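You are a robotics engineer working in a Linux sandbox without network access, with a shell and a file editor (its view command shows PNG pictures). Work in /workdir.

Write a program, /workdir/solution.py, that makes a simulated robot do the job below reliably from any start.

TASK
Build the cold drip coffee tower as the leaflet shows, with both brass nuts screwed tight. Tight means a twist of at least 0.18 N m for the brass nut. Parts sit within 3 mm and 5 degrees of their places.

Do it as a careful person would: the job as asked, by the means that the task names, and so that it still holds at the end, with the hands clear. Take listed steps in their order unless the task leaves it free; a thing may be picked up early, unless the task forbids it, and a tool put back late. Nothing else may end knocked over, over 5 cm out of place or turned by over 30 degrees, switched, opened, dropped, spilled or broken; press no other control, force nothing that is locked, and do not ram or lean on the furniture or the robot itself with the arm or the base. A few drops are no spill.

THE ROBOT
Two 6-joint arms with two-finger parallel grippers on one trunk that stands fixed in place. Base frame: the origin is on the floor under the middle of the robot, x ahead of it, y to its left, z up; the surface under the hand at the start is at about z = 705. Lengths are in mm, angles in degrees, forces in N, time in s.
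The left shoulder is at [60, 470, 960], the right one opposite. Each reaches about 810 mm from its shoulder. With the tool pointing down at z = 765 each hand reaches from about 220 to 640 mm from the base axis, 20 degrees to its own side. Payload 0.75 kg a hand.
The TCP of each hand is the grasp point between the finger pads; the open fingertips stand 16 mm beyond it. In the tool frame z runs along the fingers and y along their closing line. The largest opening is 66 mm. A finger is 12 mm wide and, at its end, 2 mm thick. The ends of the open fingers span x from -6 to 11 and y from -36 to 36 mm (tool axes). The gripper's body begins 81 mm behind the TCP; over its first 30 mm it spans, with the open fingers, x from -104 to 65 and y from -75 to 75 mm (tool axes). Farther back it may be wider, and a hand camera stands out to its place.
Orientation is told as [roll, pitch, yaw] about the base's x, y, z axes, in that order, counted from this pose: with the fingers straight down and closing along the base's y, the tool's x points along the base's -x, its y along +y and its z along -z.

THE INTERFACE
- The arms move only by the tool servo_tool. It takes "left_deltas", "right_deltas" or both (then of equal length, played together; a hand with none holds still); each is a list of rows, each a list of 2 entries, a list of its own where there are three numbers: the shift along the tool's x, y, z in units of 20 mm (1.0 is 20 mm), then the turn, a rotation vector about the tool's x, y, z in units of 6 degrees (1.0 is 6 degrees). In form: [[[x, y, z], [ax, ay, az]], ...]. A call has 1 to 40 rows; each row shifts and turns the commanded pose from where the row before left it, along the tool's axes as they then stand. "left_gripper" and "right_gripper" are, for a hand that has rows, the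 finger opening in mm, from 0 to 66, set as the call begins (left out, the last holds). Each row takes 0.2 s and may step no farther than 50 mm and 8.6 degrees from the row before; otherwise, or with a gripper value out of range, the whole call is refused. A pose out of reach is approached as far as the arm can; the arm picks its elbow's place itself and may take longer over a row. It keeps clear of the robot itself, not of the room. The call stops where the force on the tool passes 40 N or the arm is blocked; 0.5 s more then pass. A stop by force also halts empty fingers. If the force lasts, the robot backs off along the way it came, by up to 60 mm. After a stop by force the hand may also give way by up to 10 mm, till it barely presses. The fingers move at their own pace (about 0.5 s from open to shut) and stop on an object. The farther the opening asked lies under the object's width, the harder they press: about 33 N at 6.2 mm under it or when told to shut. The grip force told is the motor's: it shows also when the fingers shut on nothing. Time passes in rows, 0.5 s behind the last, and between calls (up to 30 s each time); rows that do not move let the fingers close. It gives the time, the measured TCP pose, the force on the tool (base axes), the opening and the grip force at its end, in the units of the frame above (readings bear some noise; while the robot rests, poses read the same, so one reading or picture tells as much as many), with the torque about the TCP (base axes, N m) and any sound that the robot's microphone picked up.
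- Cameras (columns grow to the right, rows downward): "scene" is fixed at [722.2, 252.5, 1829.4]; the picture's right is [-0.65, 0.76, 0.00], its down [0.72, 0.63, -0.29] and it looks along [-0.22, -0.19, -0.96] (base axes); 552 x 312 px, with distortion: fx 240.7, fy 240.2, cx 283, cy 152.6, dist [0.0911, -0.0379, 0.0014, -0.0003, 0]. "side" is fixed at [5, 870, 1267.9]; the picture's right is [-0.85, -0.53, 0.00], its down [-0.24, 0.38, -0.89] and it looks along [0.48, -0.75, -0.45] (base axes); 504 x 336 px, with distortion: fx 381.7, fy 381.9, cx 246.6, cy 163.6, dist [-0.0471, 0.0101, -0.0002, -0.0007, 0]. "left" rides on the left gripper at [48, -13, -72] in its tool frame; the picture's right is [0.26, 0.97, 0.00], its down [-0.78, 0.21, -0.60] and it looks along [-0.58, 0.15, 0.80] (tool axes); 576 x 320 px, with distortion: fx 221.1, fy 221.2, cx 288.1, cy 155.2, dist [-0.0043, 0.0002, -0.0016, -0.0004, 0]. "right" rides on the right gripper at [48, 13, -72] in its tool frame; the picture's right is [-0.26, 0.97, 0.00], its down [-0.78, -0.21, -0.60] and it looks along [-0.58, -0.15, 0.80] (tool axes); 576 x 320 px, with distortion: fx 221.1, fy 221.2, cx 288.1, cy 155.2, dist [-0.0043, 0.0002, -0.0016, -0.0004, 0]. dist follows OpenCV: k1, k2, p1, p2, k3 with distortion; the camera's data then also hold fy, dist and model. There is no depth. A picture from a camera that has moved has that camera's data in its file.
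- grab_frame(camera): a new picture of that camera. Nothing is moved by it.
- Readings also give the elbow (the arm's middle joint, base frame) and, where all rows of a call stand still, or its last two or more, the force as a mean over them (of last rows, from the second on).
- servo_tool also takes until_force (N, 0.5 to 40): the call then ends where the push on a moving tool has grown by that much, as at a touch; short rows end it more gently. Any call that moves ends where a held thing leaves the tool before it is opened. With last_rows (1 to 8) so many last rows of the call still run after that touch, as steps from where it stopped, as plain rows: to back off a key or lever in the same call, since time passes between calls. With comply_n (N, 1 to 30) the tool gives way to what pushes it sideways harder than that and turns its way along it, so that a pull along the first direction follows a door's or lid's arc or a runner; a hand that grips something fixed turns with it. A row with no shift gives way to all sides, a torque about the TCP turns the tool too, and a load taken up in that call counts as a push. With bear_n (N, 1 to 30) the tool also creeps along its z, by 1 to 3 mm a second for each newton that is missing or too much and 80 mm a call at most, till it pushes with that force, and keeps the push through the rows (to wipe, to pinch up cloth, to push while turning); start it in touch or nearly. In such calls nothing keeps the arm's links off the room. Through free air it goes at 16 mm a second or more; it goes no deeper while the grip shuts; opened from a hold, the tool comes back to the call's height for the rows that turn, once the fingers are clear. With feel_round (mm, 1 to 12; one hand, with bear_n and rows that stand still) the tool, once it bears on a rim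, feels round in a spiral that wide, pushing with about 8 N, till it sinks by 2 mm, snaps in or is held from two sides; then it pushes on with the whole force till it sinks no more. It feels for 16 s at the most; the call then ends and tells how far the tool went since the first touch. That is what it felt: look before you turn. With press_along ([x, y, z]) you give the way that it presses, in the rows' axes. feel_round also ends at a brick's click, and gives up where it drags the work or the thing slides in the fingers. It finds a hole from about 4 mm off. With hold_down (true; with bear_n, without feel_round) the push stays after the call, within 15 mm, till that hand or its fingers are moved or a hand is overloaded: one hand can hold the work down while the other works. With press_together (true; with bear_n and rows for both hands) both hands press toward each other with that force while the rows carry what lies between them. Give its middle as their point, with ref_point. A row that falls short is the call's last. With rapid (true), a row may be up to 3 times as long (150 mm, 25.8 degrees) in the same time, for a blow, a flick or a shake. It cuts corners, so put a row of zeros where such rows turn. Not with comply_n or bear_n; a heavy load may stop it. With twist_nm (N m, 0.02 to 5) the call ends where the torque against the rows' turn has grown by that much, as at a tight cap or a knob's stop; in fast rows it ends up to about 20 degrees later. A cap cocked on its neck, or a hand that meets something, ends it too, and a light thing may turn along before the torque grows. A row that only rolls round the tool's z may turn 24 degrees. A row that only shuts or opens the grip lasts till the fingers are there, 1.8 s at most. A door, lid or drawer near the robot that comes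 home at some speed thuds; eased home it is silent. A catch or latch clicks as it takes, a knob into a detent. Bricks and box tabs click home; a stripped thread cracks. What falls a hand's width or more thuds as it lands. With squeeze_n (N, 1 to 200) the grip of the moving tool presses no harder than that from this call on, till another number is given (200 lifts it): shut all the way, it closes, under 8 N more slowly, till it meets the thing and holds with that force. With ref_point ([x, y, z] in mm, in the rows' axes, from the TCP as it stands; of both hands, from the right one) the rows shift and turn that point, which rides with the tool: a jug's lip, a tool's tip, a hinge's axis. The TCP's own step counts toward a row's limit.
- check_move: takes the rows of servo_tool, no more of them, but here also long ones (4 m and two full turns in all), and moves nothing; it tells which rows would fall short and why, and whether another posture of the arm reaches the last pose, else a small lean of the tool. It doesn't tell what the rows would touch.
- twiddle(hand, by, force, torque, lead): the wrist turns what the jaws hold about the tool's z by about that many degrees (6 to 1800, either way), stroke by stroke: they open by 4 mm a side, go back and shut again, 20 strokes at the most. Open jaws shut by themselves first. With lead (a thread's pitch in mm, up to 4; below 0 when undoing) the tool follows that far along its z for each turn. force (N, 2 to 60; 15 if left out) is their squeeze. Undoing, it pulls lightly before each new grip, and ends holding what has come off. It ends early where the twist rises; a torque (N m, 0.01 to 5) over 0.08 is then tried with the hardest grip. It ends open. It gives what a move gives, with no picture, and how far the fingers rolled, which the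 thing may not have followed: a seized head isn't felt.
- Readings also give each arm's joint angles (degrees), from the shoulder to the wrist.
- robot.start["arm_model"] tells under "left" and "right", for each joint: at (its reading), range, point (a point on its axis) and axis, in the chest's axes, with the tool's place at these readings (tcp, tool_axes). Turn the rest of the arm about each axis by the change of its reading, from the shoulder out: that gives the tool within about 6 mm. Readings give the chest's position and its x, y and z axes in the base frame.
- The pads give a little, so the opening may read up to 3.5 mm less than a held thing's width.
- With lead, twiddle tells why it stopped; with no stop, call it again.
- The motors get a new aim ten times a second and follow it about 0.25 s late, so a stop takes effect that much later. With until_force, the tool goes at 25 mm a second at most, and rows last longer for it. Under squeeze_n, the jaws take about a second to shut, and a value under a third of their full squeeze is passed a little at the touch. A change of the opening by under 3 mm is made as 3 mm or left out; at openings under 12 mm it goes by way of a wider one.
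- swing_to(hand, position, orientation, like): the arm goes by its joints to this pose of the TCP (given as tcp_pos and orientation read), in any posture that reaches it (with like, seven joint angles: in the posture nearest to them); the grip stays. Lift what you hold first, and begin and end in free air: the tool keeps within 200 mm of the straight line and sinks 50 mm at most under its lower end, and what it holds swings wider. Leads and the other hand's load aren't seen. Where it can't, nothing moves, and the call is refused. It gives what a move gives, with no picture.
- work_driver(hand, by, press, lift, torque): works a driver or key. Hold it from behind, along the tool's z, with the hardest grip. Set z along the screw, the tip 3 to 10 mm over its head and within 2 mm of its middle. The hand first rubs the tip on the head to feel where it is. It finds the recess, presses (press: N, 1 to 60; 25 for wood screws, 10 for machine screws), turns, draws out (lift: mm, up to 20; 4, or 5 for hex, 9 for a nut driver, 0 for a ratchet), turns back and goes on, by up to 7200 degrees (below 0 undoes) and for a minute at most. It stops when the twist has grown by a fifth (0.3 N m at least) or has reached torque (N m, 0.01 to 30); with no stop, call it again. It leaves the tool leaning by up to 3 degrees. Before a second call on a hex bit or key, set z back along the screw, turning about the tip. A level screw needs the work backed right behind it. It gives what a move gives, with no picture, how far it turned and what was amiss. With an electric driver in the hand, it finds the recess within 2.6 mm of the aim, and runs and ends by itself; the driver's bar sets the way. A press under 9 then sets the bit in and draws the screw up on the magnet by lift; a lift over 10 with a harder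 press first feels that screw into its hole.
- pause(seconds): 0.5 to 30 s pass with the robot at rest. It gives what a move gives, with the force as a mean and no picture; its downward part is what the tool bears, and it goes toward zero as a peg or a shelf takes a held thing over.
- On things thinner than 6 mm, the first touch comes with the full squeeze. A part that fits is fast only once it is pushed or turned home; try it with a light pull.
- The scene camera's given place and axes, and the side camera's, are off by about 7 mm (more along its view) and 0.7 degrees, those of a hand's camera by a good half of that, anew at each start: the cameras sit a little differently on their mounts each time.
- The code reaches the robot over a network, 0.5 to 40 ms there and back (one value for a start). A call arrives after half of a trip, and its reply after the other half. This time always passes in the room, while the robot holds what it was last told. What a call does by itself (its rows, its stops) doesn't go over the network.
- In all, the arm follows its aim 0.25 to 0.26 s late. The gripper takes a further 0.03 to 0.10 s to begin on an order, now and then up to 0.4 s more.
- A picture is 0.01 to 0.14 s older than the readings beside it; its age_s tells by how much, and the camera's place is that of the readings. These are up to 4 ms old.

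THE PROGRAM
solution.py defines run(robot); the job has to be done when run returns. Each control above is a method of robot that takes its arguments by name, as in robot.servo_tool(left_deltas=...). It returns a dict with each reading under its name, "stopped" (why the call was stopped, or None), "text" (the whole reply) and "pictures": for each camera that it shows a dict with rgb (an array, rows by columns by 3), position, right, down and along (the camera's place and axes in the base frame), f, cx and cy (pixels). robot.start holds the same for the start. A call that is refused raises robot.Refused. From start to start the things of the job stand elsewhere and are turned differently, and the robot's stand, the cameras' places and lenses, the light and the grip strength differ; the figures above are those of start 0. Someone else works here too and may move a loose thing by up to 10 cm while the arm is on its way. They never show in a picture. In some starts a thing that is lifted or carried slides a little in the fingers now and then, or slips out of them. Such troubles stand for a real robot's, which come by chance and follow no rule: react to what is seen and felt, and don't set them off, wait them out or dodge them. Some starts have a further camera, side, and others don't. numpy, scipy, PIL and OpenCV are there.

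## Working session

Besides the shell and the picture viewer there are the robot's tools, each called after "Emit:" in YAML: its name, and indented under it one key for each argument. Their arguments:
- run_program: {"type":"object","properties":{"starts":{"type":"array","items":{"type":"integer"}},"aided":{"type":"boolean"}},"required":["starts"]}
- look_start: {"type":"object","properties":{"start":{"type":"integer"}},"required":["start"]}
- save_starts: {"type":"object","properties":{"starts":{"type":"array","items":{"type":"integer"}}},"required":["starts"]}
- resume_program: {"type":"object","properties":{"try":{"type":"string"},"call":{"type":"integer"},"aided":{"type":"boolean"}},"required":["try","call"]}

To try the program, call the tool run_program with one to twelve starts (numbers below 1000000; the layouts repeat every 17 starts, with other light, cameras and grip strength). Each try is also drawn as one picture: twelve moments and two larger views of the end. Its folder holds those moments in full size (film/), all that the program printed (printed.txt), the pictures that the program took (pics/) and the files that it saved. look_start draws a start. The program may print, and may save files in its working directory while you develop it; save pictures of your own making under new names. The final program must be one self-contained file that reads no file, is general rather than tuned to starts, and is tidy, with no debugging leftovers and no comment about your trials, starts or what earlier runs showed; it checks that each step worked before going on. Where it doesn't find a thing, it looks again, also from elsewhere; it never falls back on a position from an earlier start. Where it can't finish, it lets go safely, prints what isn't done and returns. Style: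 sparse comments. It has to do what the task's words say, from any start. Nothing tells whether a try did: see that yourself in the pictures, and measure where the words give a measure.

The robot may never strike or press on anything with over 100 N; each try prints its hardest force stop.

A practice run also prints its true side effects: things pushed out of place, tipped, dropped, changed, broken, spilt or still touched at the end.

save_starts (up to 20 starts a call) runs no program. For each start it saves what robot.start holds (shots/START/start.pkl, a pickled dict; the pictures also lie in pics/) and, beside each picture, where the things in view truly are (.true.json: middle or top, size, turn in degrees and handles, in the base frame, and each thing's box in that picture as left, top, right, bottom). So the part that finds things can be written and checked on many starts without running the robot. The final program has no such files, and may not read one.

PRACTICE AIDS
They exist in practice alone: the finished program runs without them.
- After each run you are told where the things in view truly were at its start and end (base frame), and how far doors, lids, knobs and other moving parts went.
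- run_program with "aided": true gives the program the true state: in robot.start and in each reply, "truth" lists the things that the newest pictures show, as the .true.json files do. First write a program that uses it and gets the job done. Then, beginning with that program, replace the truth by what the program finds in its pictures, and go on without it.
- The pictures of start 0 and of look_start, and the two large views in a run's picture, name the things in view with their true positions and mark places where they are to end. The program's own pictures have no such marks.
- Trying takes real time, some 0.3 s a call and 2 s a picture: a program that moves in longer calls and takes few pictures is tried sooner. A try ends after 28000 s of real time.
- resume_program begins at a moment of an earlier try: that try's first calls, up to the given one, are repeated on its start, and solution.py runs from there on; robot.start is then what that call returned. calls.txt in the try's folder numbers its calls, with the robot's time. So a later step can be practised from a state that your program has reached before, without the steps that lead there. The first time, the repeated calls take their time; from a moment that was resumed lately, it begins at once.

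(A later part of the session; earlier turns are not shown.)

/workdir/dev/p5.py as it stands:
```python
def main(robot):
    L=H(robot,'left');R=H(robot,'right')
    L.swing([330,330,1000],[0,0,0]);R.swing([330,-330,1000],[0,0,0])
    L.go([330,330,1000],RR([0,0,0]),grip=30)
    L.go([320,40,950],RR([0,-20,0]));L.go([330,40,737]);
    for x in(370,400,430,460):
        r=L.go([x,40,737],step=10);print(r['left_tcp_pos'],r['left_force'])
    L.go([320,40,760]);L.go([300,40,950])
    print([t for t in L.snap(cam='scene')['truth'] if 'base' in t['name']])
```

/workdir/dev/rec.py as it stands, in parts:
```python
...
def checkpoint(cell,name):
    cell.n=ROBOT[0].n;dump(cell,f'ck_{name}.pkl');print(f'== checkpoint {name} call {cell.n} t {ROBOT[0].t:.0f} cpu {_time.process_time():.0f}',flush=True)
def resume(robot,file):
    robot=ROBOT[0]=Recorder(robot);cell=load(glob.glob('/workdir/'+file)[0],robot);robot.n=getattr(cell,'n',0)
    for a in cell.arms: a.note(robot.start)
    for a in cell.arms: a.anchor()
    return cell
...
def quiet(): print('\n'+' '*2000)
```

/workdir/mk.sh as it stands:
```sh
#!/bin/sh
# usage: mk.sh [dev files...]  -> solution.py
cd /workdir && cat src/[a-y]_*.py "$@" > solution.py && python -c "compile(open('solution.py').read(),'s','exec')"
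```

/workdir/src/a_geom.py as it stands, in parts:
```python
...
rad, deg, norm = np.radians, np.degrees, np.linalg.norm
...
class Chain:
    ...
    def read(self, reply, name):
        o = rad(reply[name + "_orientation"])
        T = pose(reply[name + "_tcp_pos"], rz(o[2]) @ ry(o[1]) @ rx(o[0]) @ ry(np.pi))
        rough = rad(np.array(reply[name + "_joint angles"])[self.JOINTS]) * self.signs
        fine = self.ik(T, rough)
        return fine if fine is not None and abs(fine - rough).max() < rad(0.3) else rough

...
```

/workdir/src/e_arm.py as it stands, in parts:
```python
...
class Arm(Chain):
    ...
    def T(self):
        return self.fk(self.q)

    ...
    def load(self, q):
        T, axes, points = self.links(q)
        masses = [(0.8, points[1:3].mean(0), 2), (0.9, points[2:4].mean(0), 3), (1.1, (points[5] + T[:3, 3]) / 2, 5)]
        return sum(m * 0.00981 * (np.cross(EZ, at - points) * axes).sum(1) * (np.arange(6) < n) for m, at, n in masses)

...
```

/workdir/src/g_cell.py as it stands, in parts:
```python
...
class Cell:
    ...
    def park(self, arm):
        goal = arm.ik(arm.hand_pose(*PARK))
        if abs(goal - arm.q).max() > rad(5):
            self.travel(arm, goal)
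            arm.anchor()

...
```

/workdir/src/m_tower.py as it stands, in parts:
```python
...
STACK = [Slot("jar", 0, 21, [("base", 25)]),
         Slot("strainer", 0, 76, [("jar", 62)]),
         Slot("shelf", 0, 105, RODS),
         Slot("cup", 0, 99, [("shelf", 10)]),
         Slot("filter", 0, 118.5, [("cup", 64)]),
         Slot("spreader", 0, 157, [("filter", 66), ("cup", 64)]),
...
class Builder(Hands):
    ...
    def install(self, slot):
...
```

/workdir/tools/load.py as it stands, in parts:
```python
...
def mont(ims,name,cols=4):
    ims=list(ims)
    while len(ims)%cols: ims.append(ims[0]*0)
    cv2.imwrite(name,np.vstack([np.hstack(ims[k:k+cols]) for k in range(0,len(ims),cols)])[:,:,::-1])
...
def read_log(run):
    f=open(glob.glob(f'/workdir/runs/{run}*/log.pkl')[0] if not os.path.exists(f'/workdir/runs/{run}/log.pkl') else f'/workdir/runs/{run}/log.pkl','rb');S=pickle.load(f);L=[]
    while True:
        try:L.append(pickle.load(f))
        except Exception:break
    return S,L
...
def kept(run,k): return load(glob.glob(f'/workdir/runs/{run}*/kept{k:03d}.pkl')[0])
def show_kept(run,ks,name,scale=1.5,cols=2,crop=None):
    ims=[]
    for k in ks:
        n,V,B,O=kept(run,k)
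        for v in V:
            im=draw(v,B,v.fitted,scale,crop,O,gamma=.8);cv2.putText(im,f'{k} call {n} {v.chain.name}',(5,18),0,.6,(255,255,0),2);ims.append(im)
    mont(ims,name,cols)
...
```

Emit:
run_program:
  starts: [6,7,8,9,10,11,12,13,14,15,16]
  aided: true

```text
start 6: the program ran to its end; ended at 99 s after 55 calls; force stops 0; side effects: none; picture: runs/026_start6/film.png
truly, at the start (base frame, mm): amber jar middle [602.0, 271.0, 736.0], turned -21.0 degrees; jar strainer middle [333.0, 461.0, 722.0], turned 135.0 degrees; grounds cup middle [591.0, 645.0, 732.0], turned 3.0 degrees; stemmed filter middle [260.0, 359.0, 743.0], turned 38.0 degrees; drip spreader middle [295.0, 561.0, 721.0], turned 161.0 degrees; water tank middle [537.0, 406.0, 751.0], turned 119.0 degrees; needle valve middle [321.0, -113.0, 764.0], turned -88.0 degrees; tank lid middle [339.0, -176.0, 721.0], turned -68.0 degrees; tower shelf middle [609.0, -247.0, 719.0], turned 90.0 degrees; brass sleeve middle [405.0, -99.0, 756.0], turned -88.0 degrees; tower shelf middle [486.0, -181.0, 719.0], turned -88.0 degrees; brass sleeve middle [410.0, -214.0, 756.0], turned -88.0 degrees; brass nut middle [542.0, -45.0, 715.0], turned 90.0 degrees; brass nut middle [300.0, -277.0, 722.0], turned -48.0 degrees; drip tower base middle [472.0, 140.0, 817.0], turned -90.0 degrees; glassware board middle [447.0, 455.0, 709.0], turned -90.0 degrees
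truly, at the end (base frame, mm): amber jar middle [602.0, 271.0, 736.0], turned -21.0 degrees; jar strainer middle [333.0, 461.0, 722.0], turned 135.0 degrees; grounds cup middle [591.0, 645.0, 732.0], turned 3.0 degrees; stemmed filter middle [260.0, 359.0, 743.0], turned 38.0 degrees; drip spreader middle [295.0, 561.0, 721.0], turned 161.0 degrees; water tank middle [537.0, 406.0, 751.0], turned 119.0 degrees; needle valve middle [321.0, -113.0, 764.0], turned -88.0 degrees; tank lid middle [339.0, -176.0, 721.0], turned -68.0 degrees; tower shelf middle [609.0, -247.0, 719.0], turned 90.0 degrees; brass sleeve middle [405.0, -99.0, 756.0], turned -88.0 degrees; tower shelf middle [486.0, -181.0, 719.0], turned -88.0 degrees; brass sleeve middle [410.0, -214.0, 756.0], turned -88.0 degrees; brass nut middle [542.0, -45.0, 715.0], turned 90.0 degrees; brass nut middle [300.0, -277.0, 722.0], turned -48.0 degrees; teal gym shorts middle [370.0, -533.0, 740.0], its own corners (two of the hem, then the upper outer ends) [[419.0, -544.0, 706.0], [414.0, -427.0, 706.0], [303.0, -414.0, 710.0], [280.0, -562.0, 707.0]], the middle of its top edge [349.0, -456.0, 706.0], 18% lying open; coffee mill crank middle [590.0, -587.0, 903.0], turned to 0.0 degrees (shut 0.0, open 360.0)
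truly, parts that move: coffee mill crank turns from 0 (shut) to 360 (open) degrees: 0 at the start, 0 to 0 on the way, 0 at the end
[346 649 586 437 150 419 417 679 323 152 346  57 127 254 357 456 193 165 208 335 133 156  69  66]
== checkpoint survey call 55 t 99 cpu 12

start 7: the program ran to its end; ended at 95 s after 54 calls; force stops 0; side effects: none; picture: runs/026_start7/film.png
truly, at the start (base frame, mm): amber jar middle [535.0, 241.0, 745.0], turned 21.0 degrees; jar strainer middle [363.0, 335.0, 722.0], turned 67.0 degrees; grounds cup middle [260.0, 394.0, 737.0], turned 146.0 degrees; stemmed filter middle [491.0, 445.0, 743.0], turned -64.0 degrees; drip spreader middle [266.0, 258.0, 719.0], turned -72.0 degrees; water tank middle [596.0, 51.0, 742.0], turned 94.0 degrees; needle valve middle [322.0, -250.0, 764.0], turned -90.0 degrees; tank lid middle [400.0, -421.0, 721.0], turned 90.0 degrees; tower shelf middle [572.0, -325.0, 719.0], turned -90.0 degrees; brass sleeve middle [407.0, -240.0, 756.0], turned -90.0 degrees; tower shelf middle [485.0, -325.0, 719.0], turned -90.0 degrees; brass sleeve middle [407.0, -355.0, 756.0], turned -90.0 degrees; brass nut middle [422.0, -285.0, 722.0], turned 14.0 degrees; brass nut middle [265.0, -375.0, 715.0], turned 141.0 degrees; tower parts board middle [447.0, -325.0, 719.0], turned -90.0 degrees; drip tower base middle [472.0, -10.0, 817.0], turned -90.0 degrees
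truly, at the end (base frame, mm): amber jar middle [535.0, 241.0, 745.0], turned 21.0 degrees; jar strainer middle [363.0, 335.0, 722.0], turned 67.0 degrees; grounds cup middle [260.0, 394.0, 737.0], turned 146.0 degrees; stemmed filter middle [491.0, 445.0, 743.0], turned -64.0 degrees; drip spreader middle [266.0, 258.0, 719.0], turned -72.0 degrees; water tank middle [596.0, 51.0, 742.0], turned 94.0 degrees; needle valve middle [322.0, -250.0, 764.0], turned -90.0 degrees; tank lid middle [400.0, -421.0, 721.0], turned 90.0 degrees; tower shelf middle [572.0, -325.0, 719.0], turned -90.0 degrees; brass sleeve middle [407.0, -240.0, 756.0], turned -90.0 degrees; tower shelf middle [485.0, -325.0, 719.0], turned -90.0 degrees; brass sleeve middle [407.0, -355.0, 756.0], turned -90.0 degrees; brass nut middle [422.0, -285.0, 722.0], turned 14.0 degrees; brass nut middle [265.0, -375.0, 715.0], turned 141.0 degrees; teal gym shorts middle [370.0, -683.0, 740.0], its own corners (two of the hem, then the upper outer ends) [[419.0, -694.0, 706.0], [414.0, -577.0, 706.0], [303.0, -564.0, 710.0], [280.0, -712.0, 707.0]], the middle of its top edge [349.0, -606.0, 706.0], 18% lying open; tower parts board middle [447.0, -325.0, 719.0], turned -90.0 degrees
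truly, parts that move: coffee mill crank turns from 0 (shut) to 360 (open) degrees: 0 at the start, 0 to 0 on the way, 0 at the end; coffee mill drawer slides from 0 (shut) to 75 (open) mm: 0 at the start, 0 to 0 on the way, 0 at the end
[101 238 181 266 108 141 101 260 192 166 165 110 116 451 241 265 220 238 142 361 194 309 136  76]
== checkpoint survey call 54 t 95 cpu 11

start 8: the program ran to its end; ended at 98 s after 56 calls; force stops 0; side effects: none; picture: runs/026_start8/film.png
truly, at the start (base frame, mm): amber jar middle [580.0, 207.0, 740.0], turned 123.0 degrees; jar strainer middle [475.0, 451.0, 722.0], turned -172.0 degrees; grounds cup middle [306.0, 547.0, 732.0], turned -2.0 degrees; stemmed filter middle [301.0, 335.0, 747.0], turned -109.0 degrees; drip spreader middle [382.0, 389.0, 721.0], turned -78.0 degrees; water tank middle [471.0, 257.0, 751.0], turned -93.0 degrees; needle valve middle [304.0, -206.0, 764.0], turned -84.0 degrees; tank lid middle [302.0, -139.0, 717.0], turned -31.0 degrees; tower shelf middle [560.0, -257.0, 719.0], turned -84.0 degrees; brass sleeve middle [388.0, -188.0, 756.0], turned -84.0 degrees; tower shelf middle [474.0, -265.0, 719.0], turned -84.0 degrees; brass sleeve middle [399.0, -303.0, 756.0], turned -84.0 degrees; brass nut middle [353.0, -370.0, 722.0], turned -41.0 degrees; brass nut middle [404.0, -359.0, 722.0], turned -84.0 degrees; drip tower base middle [472.0, 40.0, 817.0], turned -90.0 degrees; tower parts board middle [436.0, -269.0, 719.0], turned -84.0 degrees
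truly, at the end (base frame, mm): amber jar middle [580.0, 207.0, 740.0], turned 123.0 degrees; jar strainer middle [475.0, 451.0, 722.0], turned -172.0 degrees; grounds cup middle [306.0, 547.0, 732.0], turned -2.0 degrees; stemmed filter middle [301.0, 335.0, 747.0], turned -109.0 degrees; drip spreader middle [382.0, 389.0, 721.0], turned -78.0 degrees; water tank middle [471.0, 257.0, 751.0], turned -93.0 degrees; needle valve middle [304.0, -206.0, 764.0], turned -84.0 degrees; tank lid middle [302.0, -139.0, 717.0], turned -31.0 degrees; tower shelf middle [560.0, -257.0, 719.0], turned -84.0 degrees; brass sleeve middle [388.0, -188.0, 756.0], turned -84.0 degrees; tower shelf middle [474.0, -265.0, 719.0], turned -84.0 degrees; brass sleeve middle [399.0, -303.0, 756.0], turned -84.0 degrees; brass nut middle [353.0, -370.0, 722.0], turned -41.0 degrees; brass nut middle [404.0, -359.0, 722.0], turned -84.0 degrees; teal gym shorts middle [370.0, -633.0, 740.0], its own corners (two of the hem, then the upper outer ends) [[419.0, -644.0, 706.0], [414.0, -527.0, 706.0], [303.0, -514.0, 710.0], [280.0, -662.0, 707.0]], the middle of its top edge [349.0, -556.0, 706.0], 18% lying open; coffee mill crank middle [590.0, -687.0, 903.0], turned to 0.0 degrees (shut 0.0, open 360.0)
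truly, parts that move: coffee mill crank turns from 0 (shut) to 360 (open) degrees: 0 at the start, 0 to 0 on the way, 0 at the end
[220 295 240 295 108 194 323 567 267 149 296 101  79 616 370 572 346 311 249 606 221 351 167 127]
== checkpoint survey call 56 t 98 cpu 12

start 9: the program ran to its end; ended at 98 s after 55 calls; force stops 0; side effects: none; picture: runs/026_start9/film.png
truly, at the start (base frame, mm): amber jar middle [669.0, 200.0, 745.0], turned -139.0 degrees; jar strainer middle [377.0, 217.0, 722.0], turned -178.0 degrees; grounds cup middle [537.0, 388.0, 746.0], turned -84.0 degrees; stemmed filter middle [358.0, 347.0, 743.0], turned -179.0 degrees; drip spreader middle [396.0, 414.0, 721.0], turned 178.0 degrees; water tank middle [508.0, 140.0, 740.0], turned 144.0 degrees; needle valve middle [423.0, -264.0, 764.0], turned -89.0 degrees; tank lid middle [376.0, -368.0, 720.0], turned 154.0 degrees; tower shelf middle [724.0, -379.0, 719.0], turned 104.0 degrees; brass sleeve middle [508.0, -252.0, 756.0], turned -89.0 degrees; tower shelf middle [588.0, -335.0, 719.0], turned -89.0 degrees; brass sleeve middle [510.0, -367.0, 756.0], turned -89.0 degrees; brass nut middle [432.0, -434.0, 722.0], turned -172.0 degrees; brass nut middle [527.0, -457.0, 722.0], turned 100.0 degrees; tower parts board middle [550.0, -336.0, 719.0], turned -89.0 degrees; drip tower base middle [572.0, -10.0, 817.0], turned -90.0 degrees
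truly, at the end (base frame, mm): amber jar middle [669.0, 200.0, 745.0], turned -139.0 degrees; jar strainer middle [377.0, 217.0, 722.0], turned -178.0 degrees; grounds cup middle [537.0, 388.0, 746.0], turned -84.0 degrees; stemmed filter middle [358.0, 347.0, 743.0], turned -179.0 degrees; drip spreader middle [396.0, 414.0, 721.0], turned 178.0 degrees; water tank middle [508.0, 140.0, 740.0], turned 144.0 degrees; needle valve middle [423.0, -264.0, 764.0], turned -89.0 degrees; tank lid middle [376.0, -368.0, 720.0], turned 154.0 degrees; tower shelf middle [724.0, -379.0, 719.0], turned 104.0 degrees; brass sleeve middle [508.0, -252.0, 756.0], turned -89.0 degrees; tower shelf middle [588.0, -335.0, 719.0], turned -89.0 degrees; brass sleeve middle [510.0, -367.0, 756.0], turned -89.0 degrees; brass nut middle [432.0, -434.0, 722.0], turned -172.0 degrees; brass nut middle [527.0, -457.0, 722.0], turned 100.0 degrees; teal gym shorts middle [470.0, -683.0, 740.0], its own corners (two of the hem, then the upper outer ends) [[519.0, -694.0, 706.0], [514.0, -577.0, 706.0], [403.0, -564.0, 710.0], [380.0, -712.0, 707.0]], the middle of its top edge [449.0, -606.0, 706.0], 18% lying open
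truly, parts that move: coffee mill crank turns from 0 (shut) to 360 (open) degrees: 0 at the start, 0 to 0 on the way, 0 at the end
[ 68  13   0  13  27  20  75   7   0  40   8  14  23  57  18 126 107  22   0  71  88  71  46  14]
== checkpoint survey call 55 t 98 cpu 12

start 10: the program ran to its end; ended at 95 s after 54 calls; force stops 0; side effects: none; picture: runs/026_start10/film.png
truly, at the start (base frame, mm): amber jar middle [645.0, 175.0, 736.0], turned 74.0 degrees; jar strainer middle [507.0, 522.0, 722.0], turned 18.0 degrees; grounds cup middle [625.0, 592.0, 732.0], turned 1.0 degrees; stemmed filter middle [309.0, 376.0, 743.0], turned 33.0 degrees; drip spreader middle [417.0, 533.0, 720.0], turned -71.0 degrees; water tank middle [495.0, 245.0, 742.0], turned -173.0 degrees; needle valve middle [372.0, -150.0, 764.0], turned -90.0 degrees; tank lid middle [337.0, -202.0, 721.0], turned -173.0 degrees; tower shelf middle [665.0, -280.0, 719.0], turned -118.0 degrees; brass sleeve middle [457.0, -140.0, 756.0], turned -90.0 degrees; tower shelf middle [535.0, -225.0, 719.0], turned -90.0 degrees; brass sleeve middle [457.0, -255.0, 756.0], turned -90.0 degrees; brass nut middle [316.0, -125.0, 715.0], turned -29.0 degrees; brass nut middle [379.0, -320.0, 722.0], turned -2.0 degrees; drip tower base middle [522.0, 90.0, 817.0], turned -90.0 degrees; glassware board middle [497.0, 405.0, 709.0], turned -90.0 degrees
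truly, at the end (base frame, mm): amber jar middle [645.0, 175.0, 736.0], turned 74.0 degrees; jar strainer middle [507.0, 522.0, 722.0], turned 18.0 degrees; grounds cup middle [625.0, 592.0, 732.0], turned 1.0 degrees; stemmed filter middle [309.0, 376.0, 743.0], turned 33.0 degrees; drip spreader middle [417.0, 533.0, 720.0], turned -71.0 degrees; water tank middle [495.0, 245.0, 742.0], turned -173.0 degrees; needle valve middle [372.0, -150.0, 764.0], turned -90.0 degrees; tank lid middle [337.0, -202.0, 721.0], turned -173.0 degrees; tower shelf middle [665.0, -280.0, 719.0], turned -118.0 degrees; brass sleeve middle [457.0, -140.0, 756.0], turned -90.0 degrees; tower shelf middle [535.0, -225.0, 719.0], turned -90.0 degrees; brass sleeve middle [457.0, -255.0, 756.0], turned -90.0 degrees; brass nut middle [316.0, -125.0, 715.0], turned -29.0 degrees; brass nut middle [379.0, -320.0, 722.0], turned -2.0 degrees; teal gym shorts middle [420.0, -583.0, 740.0], its own corners (two of the hem, then the upper outer ends) [[469.0, -594.0, 706.0], [464.0, -477.0, 706.0], [353.0, -464.0, 710.0], [330.0, -612.0, 707.0]], the middle of its top edge [399.0, -506.0, 706.0], 18% lying open; glassware board middle [497.0, 405.0, 709.0], turned -90.0 degrees
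truly, parts that move: coffee mill crank turns from 0 (shut) to 360 (open) degrees: 0 at the start, 0 to 0 on the way, 0 at the end
[118 384 278 335  45 245 259 378 191  88 118  33   8 337 199 353  14  83 145 210  53  54  58  50]
== checkpoint survey call 54 t 95 cpu 12

start 11: the program ran to its end; ended at 98 s after 56 calls; force stops 0; side effects: none; picture: runs/026_start11/film.png
truly, at the start (base frame, mm): amber jar middle [484.0, 255.0, 740.0], turned 140.0 degrees; jar strainer middle [427.0, 427.0, 722.0], turned 107.0 degrees; grounds cup middle [595.0, 463.0, 746.0], turned 22.0 degrees; stemmed filter middle [295.0, 289.0, 747.0], turned -58.0 degrees; drip spreader middle [459.0, 514.0, 721.0], turned -165.0 degrees; water tank middle [589.0, 103.0, 742.0], turned -72.0 degrees; needle valve middle [322.0, -150.0, 764.0], turned -90.0 degrees; tank lid middle [327.0, -230.0, 721.0], turned -90.0 degrees; tower shelf middle [572.0, -225.0, 719.0], turned -90.0 degrees; brass sleeve middle [407.0, -140.0, 756.0], turned -90.0 degrees; tower shelf middle [495.0, -276.0, 719.0], turned 89.0 degrees; brass sleeve middle [407.0, -255.0, 756.0], turned -90.0 degrees; brass nut middle [332.0, -295.0, 722.0], turned 38.0 degrees; brass nut middle [416.0, -188.0, 722.0], turned -158.0 degrees; tower parts board middle [447.0, -225.0, 719.0], turned -90.0 degrees; drip tower base middle [472.0, 90.0, 817.0], turned -90.0 degrees
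truly, at the end (base frame, mm): amber jar middle [484.0, 255.0, 740.0], turned 140.0 degrees; jar strainer middle [427.0, 427.0, 722.0], turned 107.0 degrees; grounds cup middle [595.0, 463.0, 746.0], turned 22.0 degrees; stemmed filter middle [295.0, 289.0, 747.0], turned -58.0 degrees; drip spreader middle [459.0, 514.0, 721.0], turned -165.0 degrees; water tank middle [589.0, 103.0, 742.0], turned -72.0 degrees; needle valve middle [322.0, -150.0, 764.0], turned -90.0 degrees; tank lid middle [327.0, -230.0, 721.0], turned -90.0 degrees; tower shelf middle [572.0, -225.0, 719.0], turned -90.0 degrees; brass sleeve middle [407.0, -140.0, 756.0], turned -90.0 degrees; tower shelf middle [495.0, -276.0, 719.0], turned 89.0 degrees; brass sleeve middle [407.0, -255.0, 756.0], turned -90.0 degrees; brass nut middle [332.0, -295.0, 722.0], turned 38.0 degrees; brass nut middle [416.0, -188.0, 722.0], turned -158.0 degrees; teal gym shorts middle [370.0, -583.0, 740.0], its own corners (two of the hem, then the upper outer ends) [[419.0, -594.0, 706.0], [414.0, -477.0, 706.0], [303.0, -464.0, 710.0], [280.0, -612.0, 707.0]], the middle of its top edge [349.0, -506.0, 706.0], 18% lying open; coffee mill crank middle [590.0, -637.0, 903.0], turned to 0.0 degrees (shut 0.0, open 360.0)
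truly, parts that move: coffee mill crank turns from 0 (shut) to 360 (open) degrees: 0 at the start, 0 to 0 on the way, 0 at the end
[214 427 295 305  74 243 293 450 199 167 182  89  72 253 285 308  90 137  87 268  66 137  54  17]
== checkpoint survey call 56 t 98 cpu 10

start 12: the program ran to its end; ended at 97 s after 56 calls; force stops 0; side effects: none; picture: runs/026_start12/film.png
truly, at the start (base frame, mm): amber jar middle [529.0, 337.0, 745.0], turned 40.0 degrees; jar strainer middle [425.0, 561.0, 722.0], turned 177.0 degrees; grounds cup middle [503.0, 431.0, 746.0], turned 25.0 degrees; stemmed filter middle [256.0, 405.0, 747.0], turned -142.0 degrees; drip spreader middle [251.0, 543.0, 721.0], turned 18.0 degrees; water tank middle [383.0, 371.0, 751.0], turned 62.0 degrees; needle valve middle [272.0, -100.0, 764.0], turned -90.0 degrees; tank lid middle [213.0, -74.0, 718.0], turned -150.0 degrees; tower shelf middle [540.0, -232.0, 719.0], turned 71.0 degrees; brass sleeve middle [357.0, -90.0, 756.0], turned -90.0 degrees; tower shelf middle [419.0, -230.0, 719.0], turned 89.0 degrees; brass sleeve middle [357.0, -205.0, 756.0], turned -90.0 degrees; brass nut middle [241.0, -208.0, 722.0], turned -49.0 degrees; brass nut middle [261.0, -262.0, 722.0], turned -18.0 degrees; tower parts board middle [397.0, -175.0, 719.0], turned -90.0 degrees; glassware board middle [401.0, 456.0, 709.0], turned -93.0 degrees
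truly, at the end (base frame, mm): amber jar middle [529.0, 337.0, 745.0], turned 40.0 degrees; jar strainer middle [425.0, 561.0, 722.0], turned 177.0 degrees; grounds cup middle [503.0, 431.0, 746.0], turned 25.0 degrees; stemmed filter middle [256.0, 405.0, 747.0], turned -142.0 degrees; drip spreader middle [251.0, 543.0, 721.0], turned 18.0 degrees; water tank middle [383.0, 371.0, 751.0], turned 62.0 degrees; needle valve middle [272.0, -100.0, 764.0], turned -90.0 degrees; tank lid middle [213.0, -74.0, 718.0], turned -150.0 degrees; tower shelf middle [540.0, -232.0, 719.0], turned 71.0 degrees; brass sleeve middle [357.0, -90.0, 756.0], turned -90.0 degrees; tower shelf middle [419.0, -230.0, 719.0], turned 89.0 degrees; brass sleeve middle [357.0, -205.0, 756.0], turned -90.0 degrees; brass nut middle [241.0, -208.0, 722.0], turned -49.0 degrees; brass nut middle [261.0, -262.0, 722.0], turned -18.0 degrees; teal gym shorts middle [320.0, -533.0, 740.0], its own corners (two of the hem, then the upper outer ends) [[369.0, -544.0, 706.0], [364.0, -427.0, 706.0], [253.0, -414.0, 710.0], [230.0, -562.0, 707.0]], the middle of its top edge [299.0, -456.0, 706.0], 18% lying open; coffee mill crank middle [540.0, -587.0, 903.0], turned to 0.0 degrees (shut 0.0, open 360.0)
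truly, parts that move: coffee mill crank turns from 0 (shut) to 360 (open) degrees: 0 at the start, 0 to 0 on the way, 0 at the end
[ 93 265 231 170 114 136 129 285  88 152  77   4  90 176 215 273  57 101  95 217  79  54  63   8]
== checkpoint survey call 56 t 97 cpu 12

start 13: the program ran to its end; ended at 97 s after 55 calls; force stops 0; side effects: none; picture: runs/026_start13/film.png
truly, at the start (base frame, mm): amber jar middle [489.0, 206.0, 736.0], turned -84.0 degrees; jar strainer middle [397.0, 412.0, 722.0], turned -42.0 degrees; grounds cup middle [506.0, 388.0, 746.0], turned -3.0 degrees; stemmed filter middle [299.0, 346.0, 747.0], turned 104.0 degrees; drip spreader middle [226.0, 241.0, 720.0], turned 139.0 degrees; water tank middle [409.0, 305.0, 751.0], turned -86.0 degrees; needle valve middle [269.0, -202.0, 764.0], turned -90.0 degrees; tank lid middle [221.0, -361.0, 721.0], turned -33.0 degrees; tower shelf middle [519.0, -277.0, 719.0], turned -90.0 degrees; brass sleeve middle [354.0, -192.0, 756.0], turned -90.0 degrees; tower shelf middle [432.0, -277.0, 719.0], turned -90.0 degrees; brass sleeve middle [354.0, -307.0, 756.0], turned -90.0 degrees; brass nut middle [305.0, -408.0, 717.0], turned -46.0 degrees; brass nut middle [354.0, -364.0, 722.0], turned -90.0 degrees; tower parts board middle [394.0, -277.0, 719.0], turned -90.0 degrees; drip tower base middle [422.0, 40.0, 817.0], turned -90.0 degrees
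truly, at the end (base frame, mm): amber jar middle [489.0, 206.0, 736.0], turned -84.0 degrees; jar strainer middle [397.0, 412.0, 722.0], turned -42.0 degrees; grounds cup middle [506.0, 388.0, 746.0], turned -3.0 degrees; stemmed filter middle [299.0, 346.0, 747.0], turned 104.0 degrees; drip spreader middle [226.0, 241.0, 720.0], turned 139.0 degrees; water tank middle [409.0, 305.0, 751.0], turned -86.0 degrees; needle valve middle [269.0, -202.0, 764.0], turned -90.0 degrees; tank lid middle [221.0, -361.0, 721.0], turned -33.0 degrees; tower shelf middle [519.0, -277.0, 719.0], turned -90.0 degrees; brass sleeve middle [354.0, -192.0, 756.0], turned -90.0 degrees; tower shelf middle [432.0, -277.0, 719.0], turned -90.0 degrees; brass sleeve middle [354.0, -307.0, 756.0], turned -90.0 degrees; brass nut middle [305.0, -408.0, 717.0], turned -46.0 degrees; brass nut middle [354.0, -364.0, 722.0], turned -90.0 degrees; teal gym shorts middle [320.0, -633.0, 740.0], its own corners (two of the hem, then the upper outer ends) [[369.0, -644.0, 706.0], [364.0, -527.0, 706.0], [253.0, -514.0, 710.0], [230.0, -662.0, 707.0]], the middle of its top edge [299.0, -556.0, 706.0], 18% lying open; coffee mill crank middle [540.0, -687.0, 903.0], turned to 0.0 degrees (shut 0.0, open 360.0)
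truly, parts that move: coffee mill crank turns from 0 (shut) to 360 (open) degrees: 0 at the start, 0 to 0 on the way, 0 at the end
[250 353 258 396 138 213 366 583 254 176 274 184 100 281 333 289 185 138 104 344  84 191  49  41]
== checkpoint survey call 55 t 97 cpu 10

start 14: the program ran to its end; ended at 98 s after 56 calls; force stops 0; side effects: none; picture: runs/026_start14/film.png
truly, at the start (base frame, mm): amber jar middle [535.0, -19.0, 736.0], turned -96.0 degrees; jar strainer middle [362.0, 218.0, 722.0], turned 81.0 degrees; grounds cup middle [475.0, 175.0, 746.0], turned 96.0 degrees; stemmed filter middle [317.0, 293.0, 747.0], turned 177.0 degrees; drip spreader middle [213.0, 181.0, 721.0], turned 78.0 degrees; water tank middle [408.0, 47.0, 742.0], turned -43.0 degrees; needle valve middle [260.0, -341.0, 764.0], turned -84.0 degrees; tank lid middle [277.0, -473.0, 721.0], turned -120.0 degrees; tower shelf middle [503.0, -356.0, 719.0], turned -88.0 degrees; brass sleeve middle [343.0, -323.0, 756.0], turned -84.0 degrees; tower shelf middle [429.0, -400.0, 719.0], turned -84.0 degrees; brass sleeve middle [354.0, -437.0, 756.0], turned -84.0 degrees; brass nut middle [294.0, -295.0, 722.0], turned 4.0 degrees; brass nut middle [239.0, -298.0, 722.0], turned -60.0 degrees; tower parts board middle [391.0, -403.0, 719.0], turned -84.0 degrees; drip tower base middle [422.0, -110.0, 817.0], turned -90.0 degrees
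truly, at the end (base frame, mm): amber jar middle [535.0, -19.0, 736.0], turned -96.0 degrees; jar strainer middle [362.0, 218.0, 722.0], turned 81.0 degrees; grounds cup middle [475.0, 175.0, 746.0], turned 96.0 degrees; stemmed filter middle [317.0, 293.0, 747.0], turned 177.0 degrees; drip spreader middle [213.0, 181.0, 721.0], turned 78.0 degrees; water tank middle [408.0, 47.0, 742.0], turned -43.0 degrees; needle valve middle [260.0, -341.0, 764.0], turned -84.0 degrees; tank lid middle [277.0, -473.0, 721.0], turned -120.0 degrees; tower shelf middle [503.0, -356.0, 719.0], turned -88.0 degrees; brass sleeve middle [343.0, -323.0, 756.0], turned -84.0 degrees; tower shelf middle [429.0, -400.0, 719.0], turned -84.0 degrees; brass sleeve middle [354.0, -437.0, 756.0], turned -84.0 degrees; brass nut middle [294.0, -295.0, 722.0], turned 4.0 degrees; brass nut middle [239.0, -298.0, 722.0], turned -60.0 degrees; tower parts board middle [391.0, -403.0, 719.0], turned -84.0 degrees; teal gym shorts middle [320.0, -783.0, 740.0], its own corners (two of the hem, then the upper outer ends) [[369.0, -794.0, 706.0], [364.0, -677.0, 706.0], [253.0, -664.0, 710.0], [230.0, -812.0, 707.0]], the middle of its top edge [299.0, -706.0, 706.0], 18% lying open
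truly, parts that move: coffee mill crank turns from 0 (shut) to 360 (open) degrees: 0 at the start, 0 to 0 on the way, 0 at the end
[ 92 171 106 202   0 111  87 132   0 111   0   0 139 328 274 270 354 296 131 267 229 397 257 122]
== checkpoint survey call 56 t 98 cpu 9

start 15: the program ran to its end; ended at 96 s after 55 calls; force stops 0; side effects: none; picture: runs/026_start15/film.png
truly, at the start (base frame, mm): amber jar middle [598.0, 289.0, 745.0], turned 91.0 degrees; jar strainer middle [583.0, 470.0, 722.0], turned 14.0 degrees; grounds cup middle [560.0, 382.0, 746.0], turned 167.0 degrees; stemmed filter middle [268.0, 212.0, 742.0], turned -37.0 degrees; drip spreader middle [286.0, 471.0, 721.0], turned 55.0 degrees; water tank middle [590.0, 108.0, 742.0], turned -94.0 degrees; needle valve middle [322.0, -200.0, 764.0], turned -90.0 degrees; tank lid middle [281.0, -255.0, 721.0], turned -80.0 degrees; tower shelf middle [572.0, -275.0, 719.0], turned -90.0 degrees; brass sleeve middle [407.0, -190.0, 756.0], turned -90.0 degrees; tower shelf middle [478.0, -304.0, 719.0], turned 83.0 degrees; brass sleeve middle [407.0, -305.0, 756.0], turned -90.0 degrees; brass nut middle [478.0, -173.0, 722.0], turned -39.0 degrees; brass nut middle [350.0, -322.0, 722.0], turned 119.0 degrees; drip tower base middle [472.0, 40.0, 817.0], turned -90.0 degrees; glassware board middle [447.0, 355.0, 709.0], turned -90.0 degrees
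truly, at the end (base frame, mm): amber jar middle [598.0, 289.0, 745.0], turned 91.0 degrees; jar strainer middle [583.0, 470.0, 722.0], turned 14.0 degrees; grounds cup middle [560.0, 382.0, 746.0], turned 167.0 degrees; stemmed filter middle [268.0, 212.0, 742.0], turned -37.0 degrees; drip spreader middle [286.0, 471.0, 721.0], turned 55.0 degrees; water tank middle [590.0, 108.0, 742.0], turned -94.0 degrees; needle valve middle [322.0, -200.0, 764.0], turned -90.0 degrees; tank lid middle [281.0, -255.0, 721.0], turned -80.0 degrees; tower shelf middle [572.0, -275.0, 719.0], turned -90.0 degrees; brass sleeve middle [407.0, -190.0, 756.0], turned -90.0 degrees; tower shelf middle [478.0, -304.0, 719.0], turned 83.0 degrees; brass sleeve middle [407.0, -305.0, 756.0], turned -90.0 degrees; brass nut middle [478.0, -173.0, 722.0], turned -39.0 degrees; brass nut middle [350.0, -322.0, 722.0], turned 119.0 degrees; teal gym shorts middle [370.0, -633.0, 740.0], its own corners (two of the hem, then the upper outer ends) [[419.0, -644.0, 706.0], [414.0, -527.0, 706.0], [303.0, -514.0, 710.0], [280.0, -662.0, 707.0]], the middle of its top edge [349.0, -556.0, 706.0], 18% lying open; coffee mill crank middle [590.0, -687.0, 903.0], turned to 0.0 degrees (shut 0.0, open 360.0)
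truly, parts that move: coffee mill crank turns from 0 (shut) to 360 (open) degrees: 0 at the start, 0 to 0 on the way, 0 at the end
[193 462 307 336 144 249 246 489 312 179 288 120 133 561 407 501 253 258 186 587 169 265 134 101]
== checkpoint survey call 55 t 96 cpu 12

start 16: the program ran to its end; ended at 98 s after 56 calls; force stops 0; side effects: none; picture: runs/026_start16/film.png
truly, at the start (base frame, mm): amber jar middle [544.0, 166.0, 742.0], turned -42.0 degrees; jar strainer middle [481.0, 426.0, 722.0], turned -81.0 degrees; grounds cup middle [395.0, 408.0, 746.0], turned 79.0 degrees; stemmed filter middle [291.0, 276.0, 747.0], turned 69.0 degrees; drip spreader middle [262.0, 403.0, 718.0], turned 94.0 degrees; water tank middle [457.0, 245.0, 751.0], turned -90.0 degrees; needle valve middle [322.0, -250.0, 764.0], turned -90.0 degrees; tank lid middle [278.0, -358.0, 721.0], turned -60.0 degrees; tower shelf middle [570.0, -243.0, 719.0], turned 84.0 degrees; brass sleeve middle [407.0, -240.0, 756.0], turned -90.0 degrees; tower shelf middle [485.0, -325.0, 719.0], turned -90.0 degrees; brass sleeve middle [407.0, -355.0, 756.0], turned -90.0 degrees; brass nut middle [398.0, -460.0, 715.0], turned 176.0 degrees; brass nut middle [298.0, -429.0, 722.0], turned 174.0 degrees; drip tower base middle [472.0, -10.0, 817.0], turned -90.0 degrees; tower parts board middle [447.0, -325.0, 719.0], turned -90.0 degrees
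truly, at the end (base frame, mm): amber jar middle [544.0, 166.0, 742.0], turned -42.0 degrees; jar strainer middle [481.0, 426.0, 722.0], turned -81.0 degrees; grounds cup middle [395.0, 408.0, 746.0], turned 79.0 degrees; stemmed filter middle [291.0, 276.0, 747.0], turned 69.0 degrees; drip spreader middle [262.0, 403.0, 718.0], turned 94.0 degrees; water tank middle [457.0, 245.0, 751.0], turned -90.0 degrees; needle valve middle [322.0, -250.0, 764.0], turned -90.0 degrees; tank lid middle [278.0, -358.0, 721.0], turned -60.0 degrees; tower shelf middle [570.0, -243.0, 719.0], turned 84.0 degrees; brass sleeve middle [407.0, -240.0, 756.0], turned -90.0 degrees; tower shelf middle [485.0, -325.0, 719.0], turned -90.0 degrees; brass sleeve middle [407.0, -355.0, 756.0], turned -90.0 degrees; brass nut middle [398.0, -460.0, 715.0], turned 176.0 degrees; brass nut middle [298.0, -429.0, 722.0], turned 174.0 degrees; teal gym shorts middle [370.0, -683.0, 740.0], its own corners (two of the hem, then the upper outer ends) [[419.0, -694.0, 706.0], [414.0, -577.0, 706.0], [303.0, -564.0, 710.0], [280.0, -712.0, 707.0]], the middle of its top edge [349.0, -606.0, 706.0], 18% lying open; tower parts board middle [447.0, -325.0, 719.0], turned -90.0 degrees
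truly, parts that move: coffee mill crank turns from 0 (shut) to 360 (open) degrees: 0 at the start, 0 to 0 on the way, 0 at the end
[ 33 165  59 193  79 104 106 189  76 141  77  64 132 608 359 389 315 212 169 479 240 354 271 128]
== checkpoint survey call 56 t 98 cpu 9
```

```bash
cd /workdir && cat > dev/q9.py <<'E'
def run(robot):
    cell=resume(robot,'runs/025*/ck_nuts.pkl');robot=ROBOT[0];L,R=cell.arms
    try:
      for k in range(11,14):
        cell.install(STACK[k]);checkpoint(cell,str(k))
      for a in cell.arms:cell.park(a)
    except Exception: traceback.print_exc()
    quiet()
E
./mk.sh dev/rec.py dev/q9.py
```

```text
(no output)
```

Emit:
resume_program:
  try: "025_start0"
  call: 689

```text
start 0: the program ran to its end; ended at 1122 s after 19 calls; force stops 0; side effects: ct tank is still touched; picture: runs/027_start0/film.png
truly, at the start (base frame, mm): amber jar middle [630.0, 236.0, 745.0], turned -84.0 degrees; jar strainer middle [486.0, 442.0, 719.0], turned 34.0 degrees; grounds cup middle [365.0, 391.0, 746.0], turned 162.0 degrees; stemmed filter middle [335.0, 285.0, 747.0], turned -166.0 degrees; drip spreader middle [513.0, 351.0, 721.0], turned 73.0 degrees; water tank middle [642.0, 139.0, 742.0], turned 143.0 degrees; needle valve middle [348.0, -260.0, 764.0], turned -88.0 degrees; tank lid middle [329.0, -336.0, 721.0], turned 145.0 degrees; tower shelf middle [594.0, -335.0, 719.0], turned -93.0 degrees; brass sleeve middle [433.0, -248.0, 756.0], turned -88.0 degrees; tower shelf middle [513.0, -330.0, 719.0], turned -88.0 degrees; brass sleeve middle [436.0, -363.0, 756.0], turned -88.0 degrees; brass nut middle [611.0, -189.0, 713.0], turned -128.0 degrees; brass nut middle [392.0, -417.0, 722.0],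 turned 147.0 degrees; glassware board middle [497.0, 305.0, 709.0], turned -90.0 degrees; drip tower base middle [522.0, -10.0, 817.0], turned -90.0 degrees
truly, at the end (base frame, mm): amber jar middle [332.0, 18.0, 757.0], turned -86.0 degrees; jar strainer middle [332.0, 18.0, 789.0], turned 98.0 degrees; grounds cup middle [332.0, 18.0, 836.0], turned -160.0 degrees; drip spreader middle [332.0, 19.0, 869.0], turned 110.0 degrees; water tank middle [338.0, -8.0, 968.0], turned 117.0 degrees; needle valve middle [348.0, -260.0, 764.0], turned -88.0 degrees; tank lid middle [329.0, -336.0, 721.0], turned 145.0 degrees; tower shelf middle [333.0, 18.0, 909.0], turned -98.0 degrees; brass sleeve middle [323.0, -56.0, 862.0], turned -103.0 degrees; tower shelf middle [333.0, 18.0, 815.0], turned -98.0 degrees; brass sleeve middle [343.0, 92.0, 862.0], turned 6.0 degrees; brass nut middle [344.0, 92.0, 922.0], turned -67.0 degrees; brass nut middle [322.0, -56.0, 922.0], turned 121.0 degrees; drip tower base middle [333.0, 18.0, 817.0], turned -98.0 degrees; tower parts board middle [475.0, -331.0, 719.0], turned -88.0 degrees
nt call last):
  File "solution.py", line 1621, in run
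    cell.install(STACK[k]);checkpoint(cell,str(k))
    ~~~~~~~~~~~~^^^^^^^^^^
  File "solution.py", line 1392, in install
    self.bring(arm, slot, turn)
    ~~~~~~~~~~^^^^^^^^^^^^^^^^^
  File "solution.py", line 1370, in bring
    self.gauge(arm)
    ~~~~~~~~~~^^^^^
  File "solution.py", line 1303, in gauge
    raise Trouble(f"the {arm.held.kind} or the tower is not to be seen")
<run_path>.Trouble: the tank or the tower is not to be seen
```

```bash
cd /workdir; grep -v '^\s*$' runs/027*/printed.txt | grep -v sink | cut -c1-110 | tail -90
```

```text
  tank plan 14.65 left (array([ 2.7 , -0.  , 65.09]), np.float64(35.00000000000002))
    refit tank [-0.41  0.43 -1.01] 0.65 221
    at grasp [-1.48 -1.53  0.43]
    opening 56.5
    measured 0.28 0.65 339 [0.1  0.11 0.06]
Traceback (most recent call last):
  File "solution.py", line 1621, in run
    cell.install(STACK[k]);checkpoint(cell,str(k))
    ~~~~~~~~~~~~^^^^^^^^^^
  File "solution.py", line 1392, in install
    self.bring(arm, slot, turn)
    ~~~~~~~~~~^^^^^^^^^^^^^^^^^
  File "solution.py", line 1370, in bring
    self.gauge(arm)
    ~~~~~~~~~~^^^^^
  File "solution.py", line 1303, in gauge
    raise Trouble(f"the {arm.held.kind} or the tower is not to be seen")
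<run_path>.Trouble: the tank or the tower is not to be seen
```

```bash
cd /workdir; rm -f v/*.png; cat > /tmp/a.py <<'E'
exec(open('tools/load.py').read())
cell=load('runs/025_start0/ck_nuts.pkl');b=cell.tower[0]
print(b.T[:3,3],deg(np.arctan2(b.T[1,0],b.T[0,0])))
for k in range(1,33):
    n,V,B,O=kept('025_start0',k);b=B[0];print(k,n,V[0].chain.name,b.T[:3,3],deg(np.arctan2(b.T[1,0],b.T[0,0])).round(1))
n,V,B,O=kept('027_start0',1);b=B[0];print(b.T[:3,3],deg(np.arctan2(b.T[1,0],b.T[0,0])).round(1))
show_kept('027_start0',[1],'v/a.png',1.5)
E
python /tmp/a.py
```

```text
[342.05 -11.32 705.31] -93.44047515958205
1 438 right [346.96 -14.11 705.03] -91.5
2 443 right [346.88 -14.24 704.74] -91.4
3 446 right [347.33 -14.66 704.62] -91.7
4 450 right [346.89 -14.97 704.53] -91.6
5 454 right [346.48 -15.45 706.18] -91.3
6 461 right [345.44 -15.8  706.14] -91.6
7 467 right [345.62 -16.61 706.34] -91.3
8 473 right [344.78 -16.28 705.83] -91.2
9 479 right [345.72 -16.01 706.2 ] -91.1
10 494 right [345.65 -16.35 705.96] -91.0
11 509 right [346.35 -16.8  705.55] -90.7
12 524 right [345.68 -15.65 705.87] -90.7
13 550 right [346.69 -15.05 705.43] -90.9
14 563 right [349.2  -16.27 705.9 ] -90.9
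15 567 right [349.   -15.61 705.95] -91.1
16 573 right [348.48 -16.38 705.92] -91.3
17 576 right [349.03 -16.   706.14] -91.1
18 581 right [348.74 -15.7  706.1 ] -91.1
19 584 right [348.77 -15.98 706.08] -91.1
20 587 right [345.17 -13.11 705.99] -93.2
21 590 right [342.56 -12.26 705.96] -93.6
22 593 right [342.9  -12.72 705.9 ] -93.6
23 597 right [342.4  -13.25 706.08] -93.4
24 602 left [342.61 -11.94 705.22] -93.5
25 609 left [340.95 -12.32 705.09] -93.4
26 615 left [341.6  -11.41 704.99] -93.9
27 621 left [343.33 -11.37 704.97] -93.8
28 627 left [343.16 -11.14 705.12] -93.8
29 645 left [341.21 -11.26 704.94] -93.7
30 661 left [341.14 -11.69 705.42] -93.5
31 677 left [343.54 -11.64 705.26] -93.6
32 689 left [342.05 -11.32 705.31] -93.4
[335.11 -11.97 705.9 ] -91.8
```

View /workdir/v/a.png

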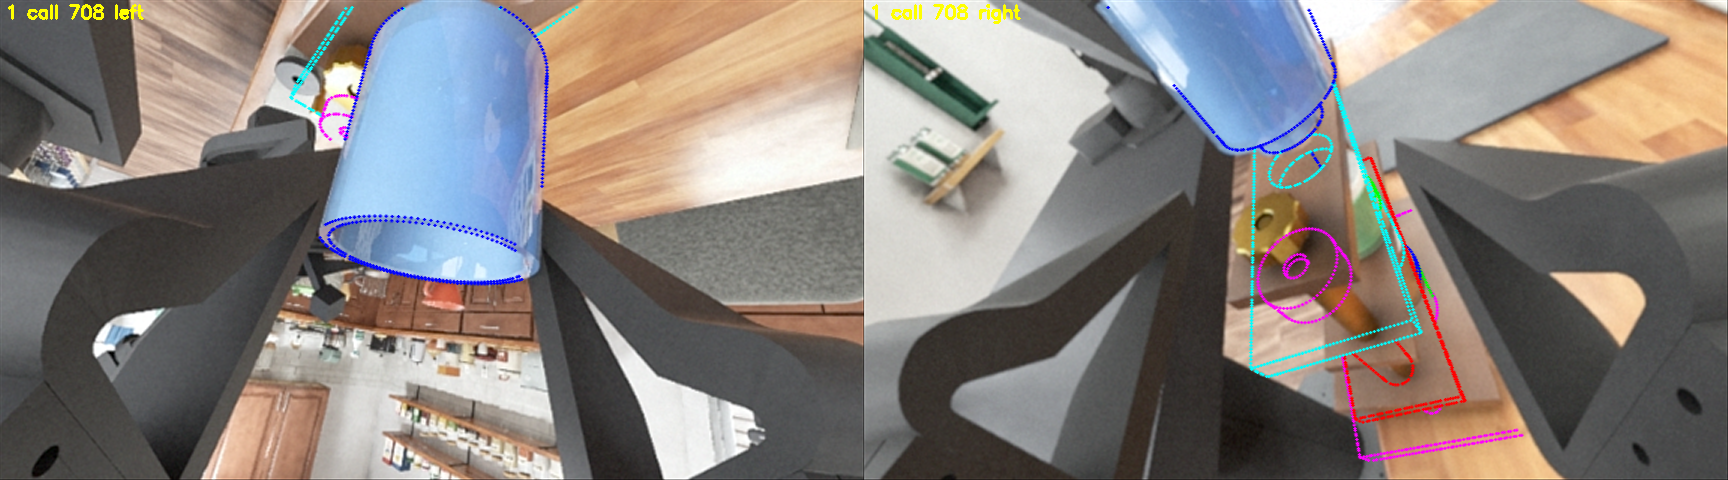

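```bash
cd /workdir && rm -f v/*.png; ls runs/027_start0/film; cat runs/027_start0/calls.txt | tail -21 | cut -c1-150; cat > /tmp/a.py <<'E'
exec(open('tools/load.py').read())
F=sorted(glob.glob('runs/027_start0/film/*.png'))
ims=[]
for f in F:
    im=cv2.imread(f)[:,:,::-1];im=cv2.resize(im[90:260,270:440],None,fx=2.4,fy=2.4,interpolation=cv2.INTER_CUBIC);cv2.putText(im,os.path.basename(f),(5,18),0,.6,(255,255,0),2);ims.append(im)
mont(ims,'v/a.png',4)
S,L=read_log('027_start0')
for n,(name,k,r) in enumerate(L):
    if 'time' in r: print(n+690,name,[(x,len(k[x])) for x in k if 'deltas' in x],r['time'],r['left_tcp_pos'],r['left_force'],r['right_tcp_pos'],r['stopped'],r.get('sound'))
E
python /tmp/a.py
```

```text
00_692s.png
01_729s.png
02_768s.png
03_808s.png
04_852s.png
05_897s.png
06_897s.png
07_945s.png
08_995s.png
09_1049s.png
10_1104s.png
11_1122s.png
688 1090.9 s servo_tool
689 1090.9 s grab_frame
690 1091.7 s swing_to
691 1092.4 s swing_to
692 1093.4 s servo_tool
693 1097.0 s servo_tool
694 1097.7 s servo_tool
695 1097.7 s grab_frame
696 1099.5 s servo_tool
697 1100.8 s servo_tool
698 1101.9 s servo_tool
699 1103.2 s servo_tool
700 1104.4 s servo_tool
701 1105.7 s servo_tool
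702 1108.2 s servo_tool
703 1110.1 s servo_tool
704 1115.5 s servo_tool
705 1116.6 s servo_tool
706 1121.7 s servo_tool
707 1121.8 s grab_frame
708 1121.8 s grab_frame
690 swing_to [] 1091.7 [347.3, 74.4, 962.7] [1.6, -1.3, -0.5] [265.1, -521.8, 1011.7] None None
691 swing_to [] 1092.4 [347.3, 74.3, 962.7] [1.7, -1.7, -1.0] [265.4, -522.0, 1013.1] None None
692 servo_tool [('left_deltas', 1)] 1093.4 [347.1, 73.8, 962.8] [1.7, -3.1, 0.4] [265.7, -521.7, 1013.2] None None
693 servo_tool [('left_deltas', 15)] 1097.0 [607.9, 175.6, 815.1] [0.4, -1.4, 4.0] [266.2, -521.8, 1013.6] None None
694 servo_tool [('left_deltas', 1)] 1097.7 [607.8, 175.6, 814.9] [0.4, -1.3, 3.9] [266.3, -521.9, 1013.7] None None
696 servo_tool [('left_deltas', 6)] 1099.5 [638.9, 153.0, 782.5] [-12.0, 7.0, 4.0] [266.4, -521.9, 1013.8] None None
697 servo_tool [('left_deltas', 4)] 1100.8 [642.7, 144.0, 770.2] [-14.4, 6.6, 2.8] [266.5, -522.0, 1013.9] None None
698 servo_tool [('left_deltas', 3)] 1101.9 [634.7, 148.4, 776.5] [15.6, -9.2, -6.1] [266.6, -522.0, 1014.0] None None
699 servo_tool [('left_deltas', 4)] 1103.2 [643.0, 145.3, 770.1] [-14.4, 8.6, 4.9] [266.7, -522.0, 1014.1] None None
700 servo_tool [('left_deltas', 3)] 1104.4 [634.1, 148.6, 777.8] [15.7, -9.3, -6.1] [266.7, -522.2, 1014.2] None None
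701 servo_tool [('left_deltas', 4)] 1105.7 [641.9, 144.3, 768.3] [-14.1, 8.1, 3.5] [266.8, -522.3, 1014.2] None None
702 servo_tool [('left_deltas', 8)] 1108.2 [642.3, 144.7, 768.5] [-11.4, 5.9, 3.1] [266.9, -522.3, 1014.3] None None
703 servo_tool [('left_deltas', 7)] 1110.1 [641.1, 145.5, 811.9] [2.6, 0.2, -7.6] [267.0, -522.3, 1014.4] None None
704 servo_tool [('left_deltas', 23)] 1115.5 [341.9, 1.9, 996.0] [0.4, 0.3, 3.1] [267.1, -522.4, 1014.6] None None
705 servo_tool [('right_deltas', 1)] 1116.6 [341.7, 1.9, 995.7] [-0.3, -0.2, 2.9] [267.2, -522.4, 1014.5] None None
706 servo_tool [('right_deltas', 23)] 1121.7 [341.3, 1.9, 994.3] [-0.7, 1.0, 1.5] [334.2, -76.5, 941.8] None None
```

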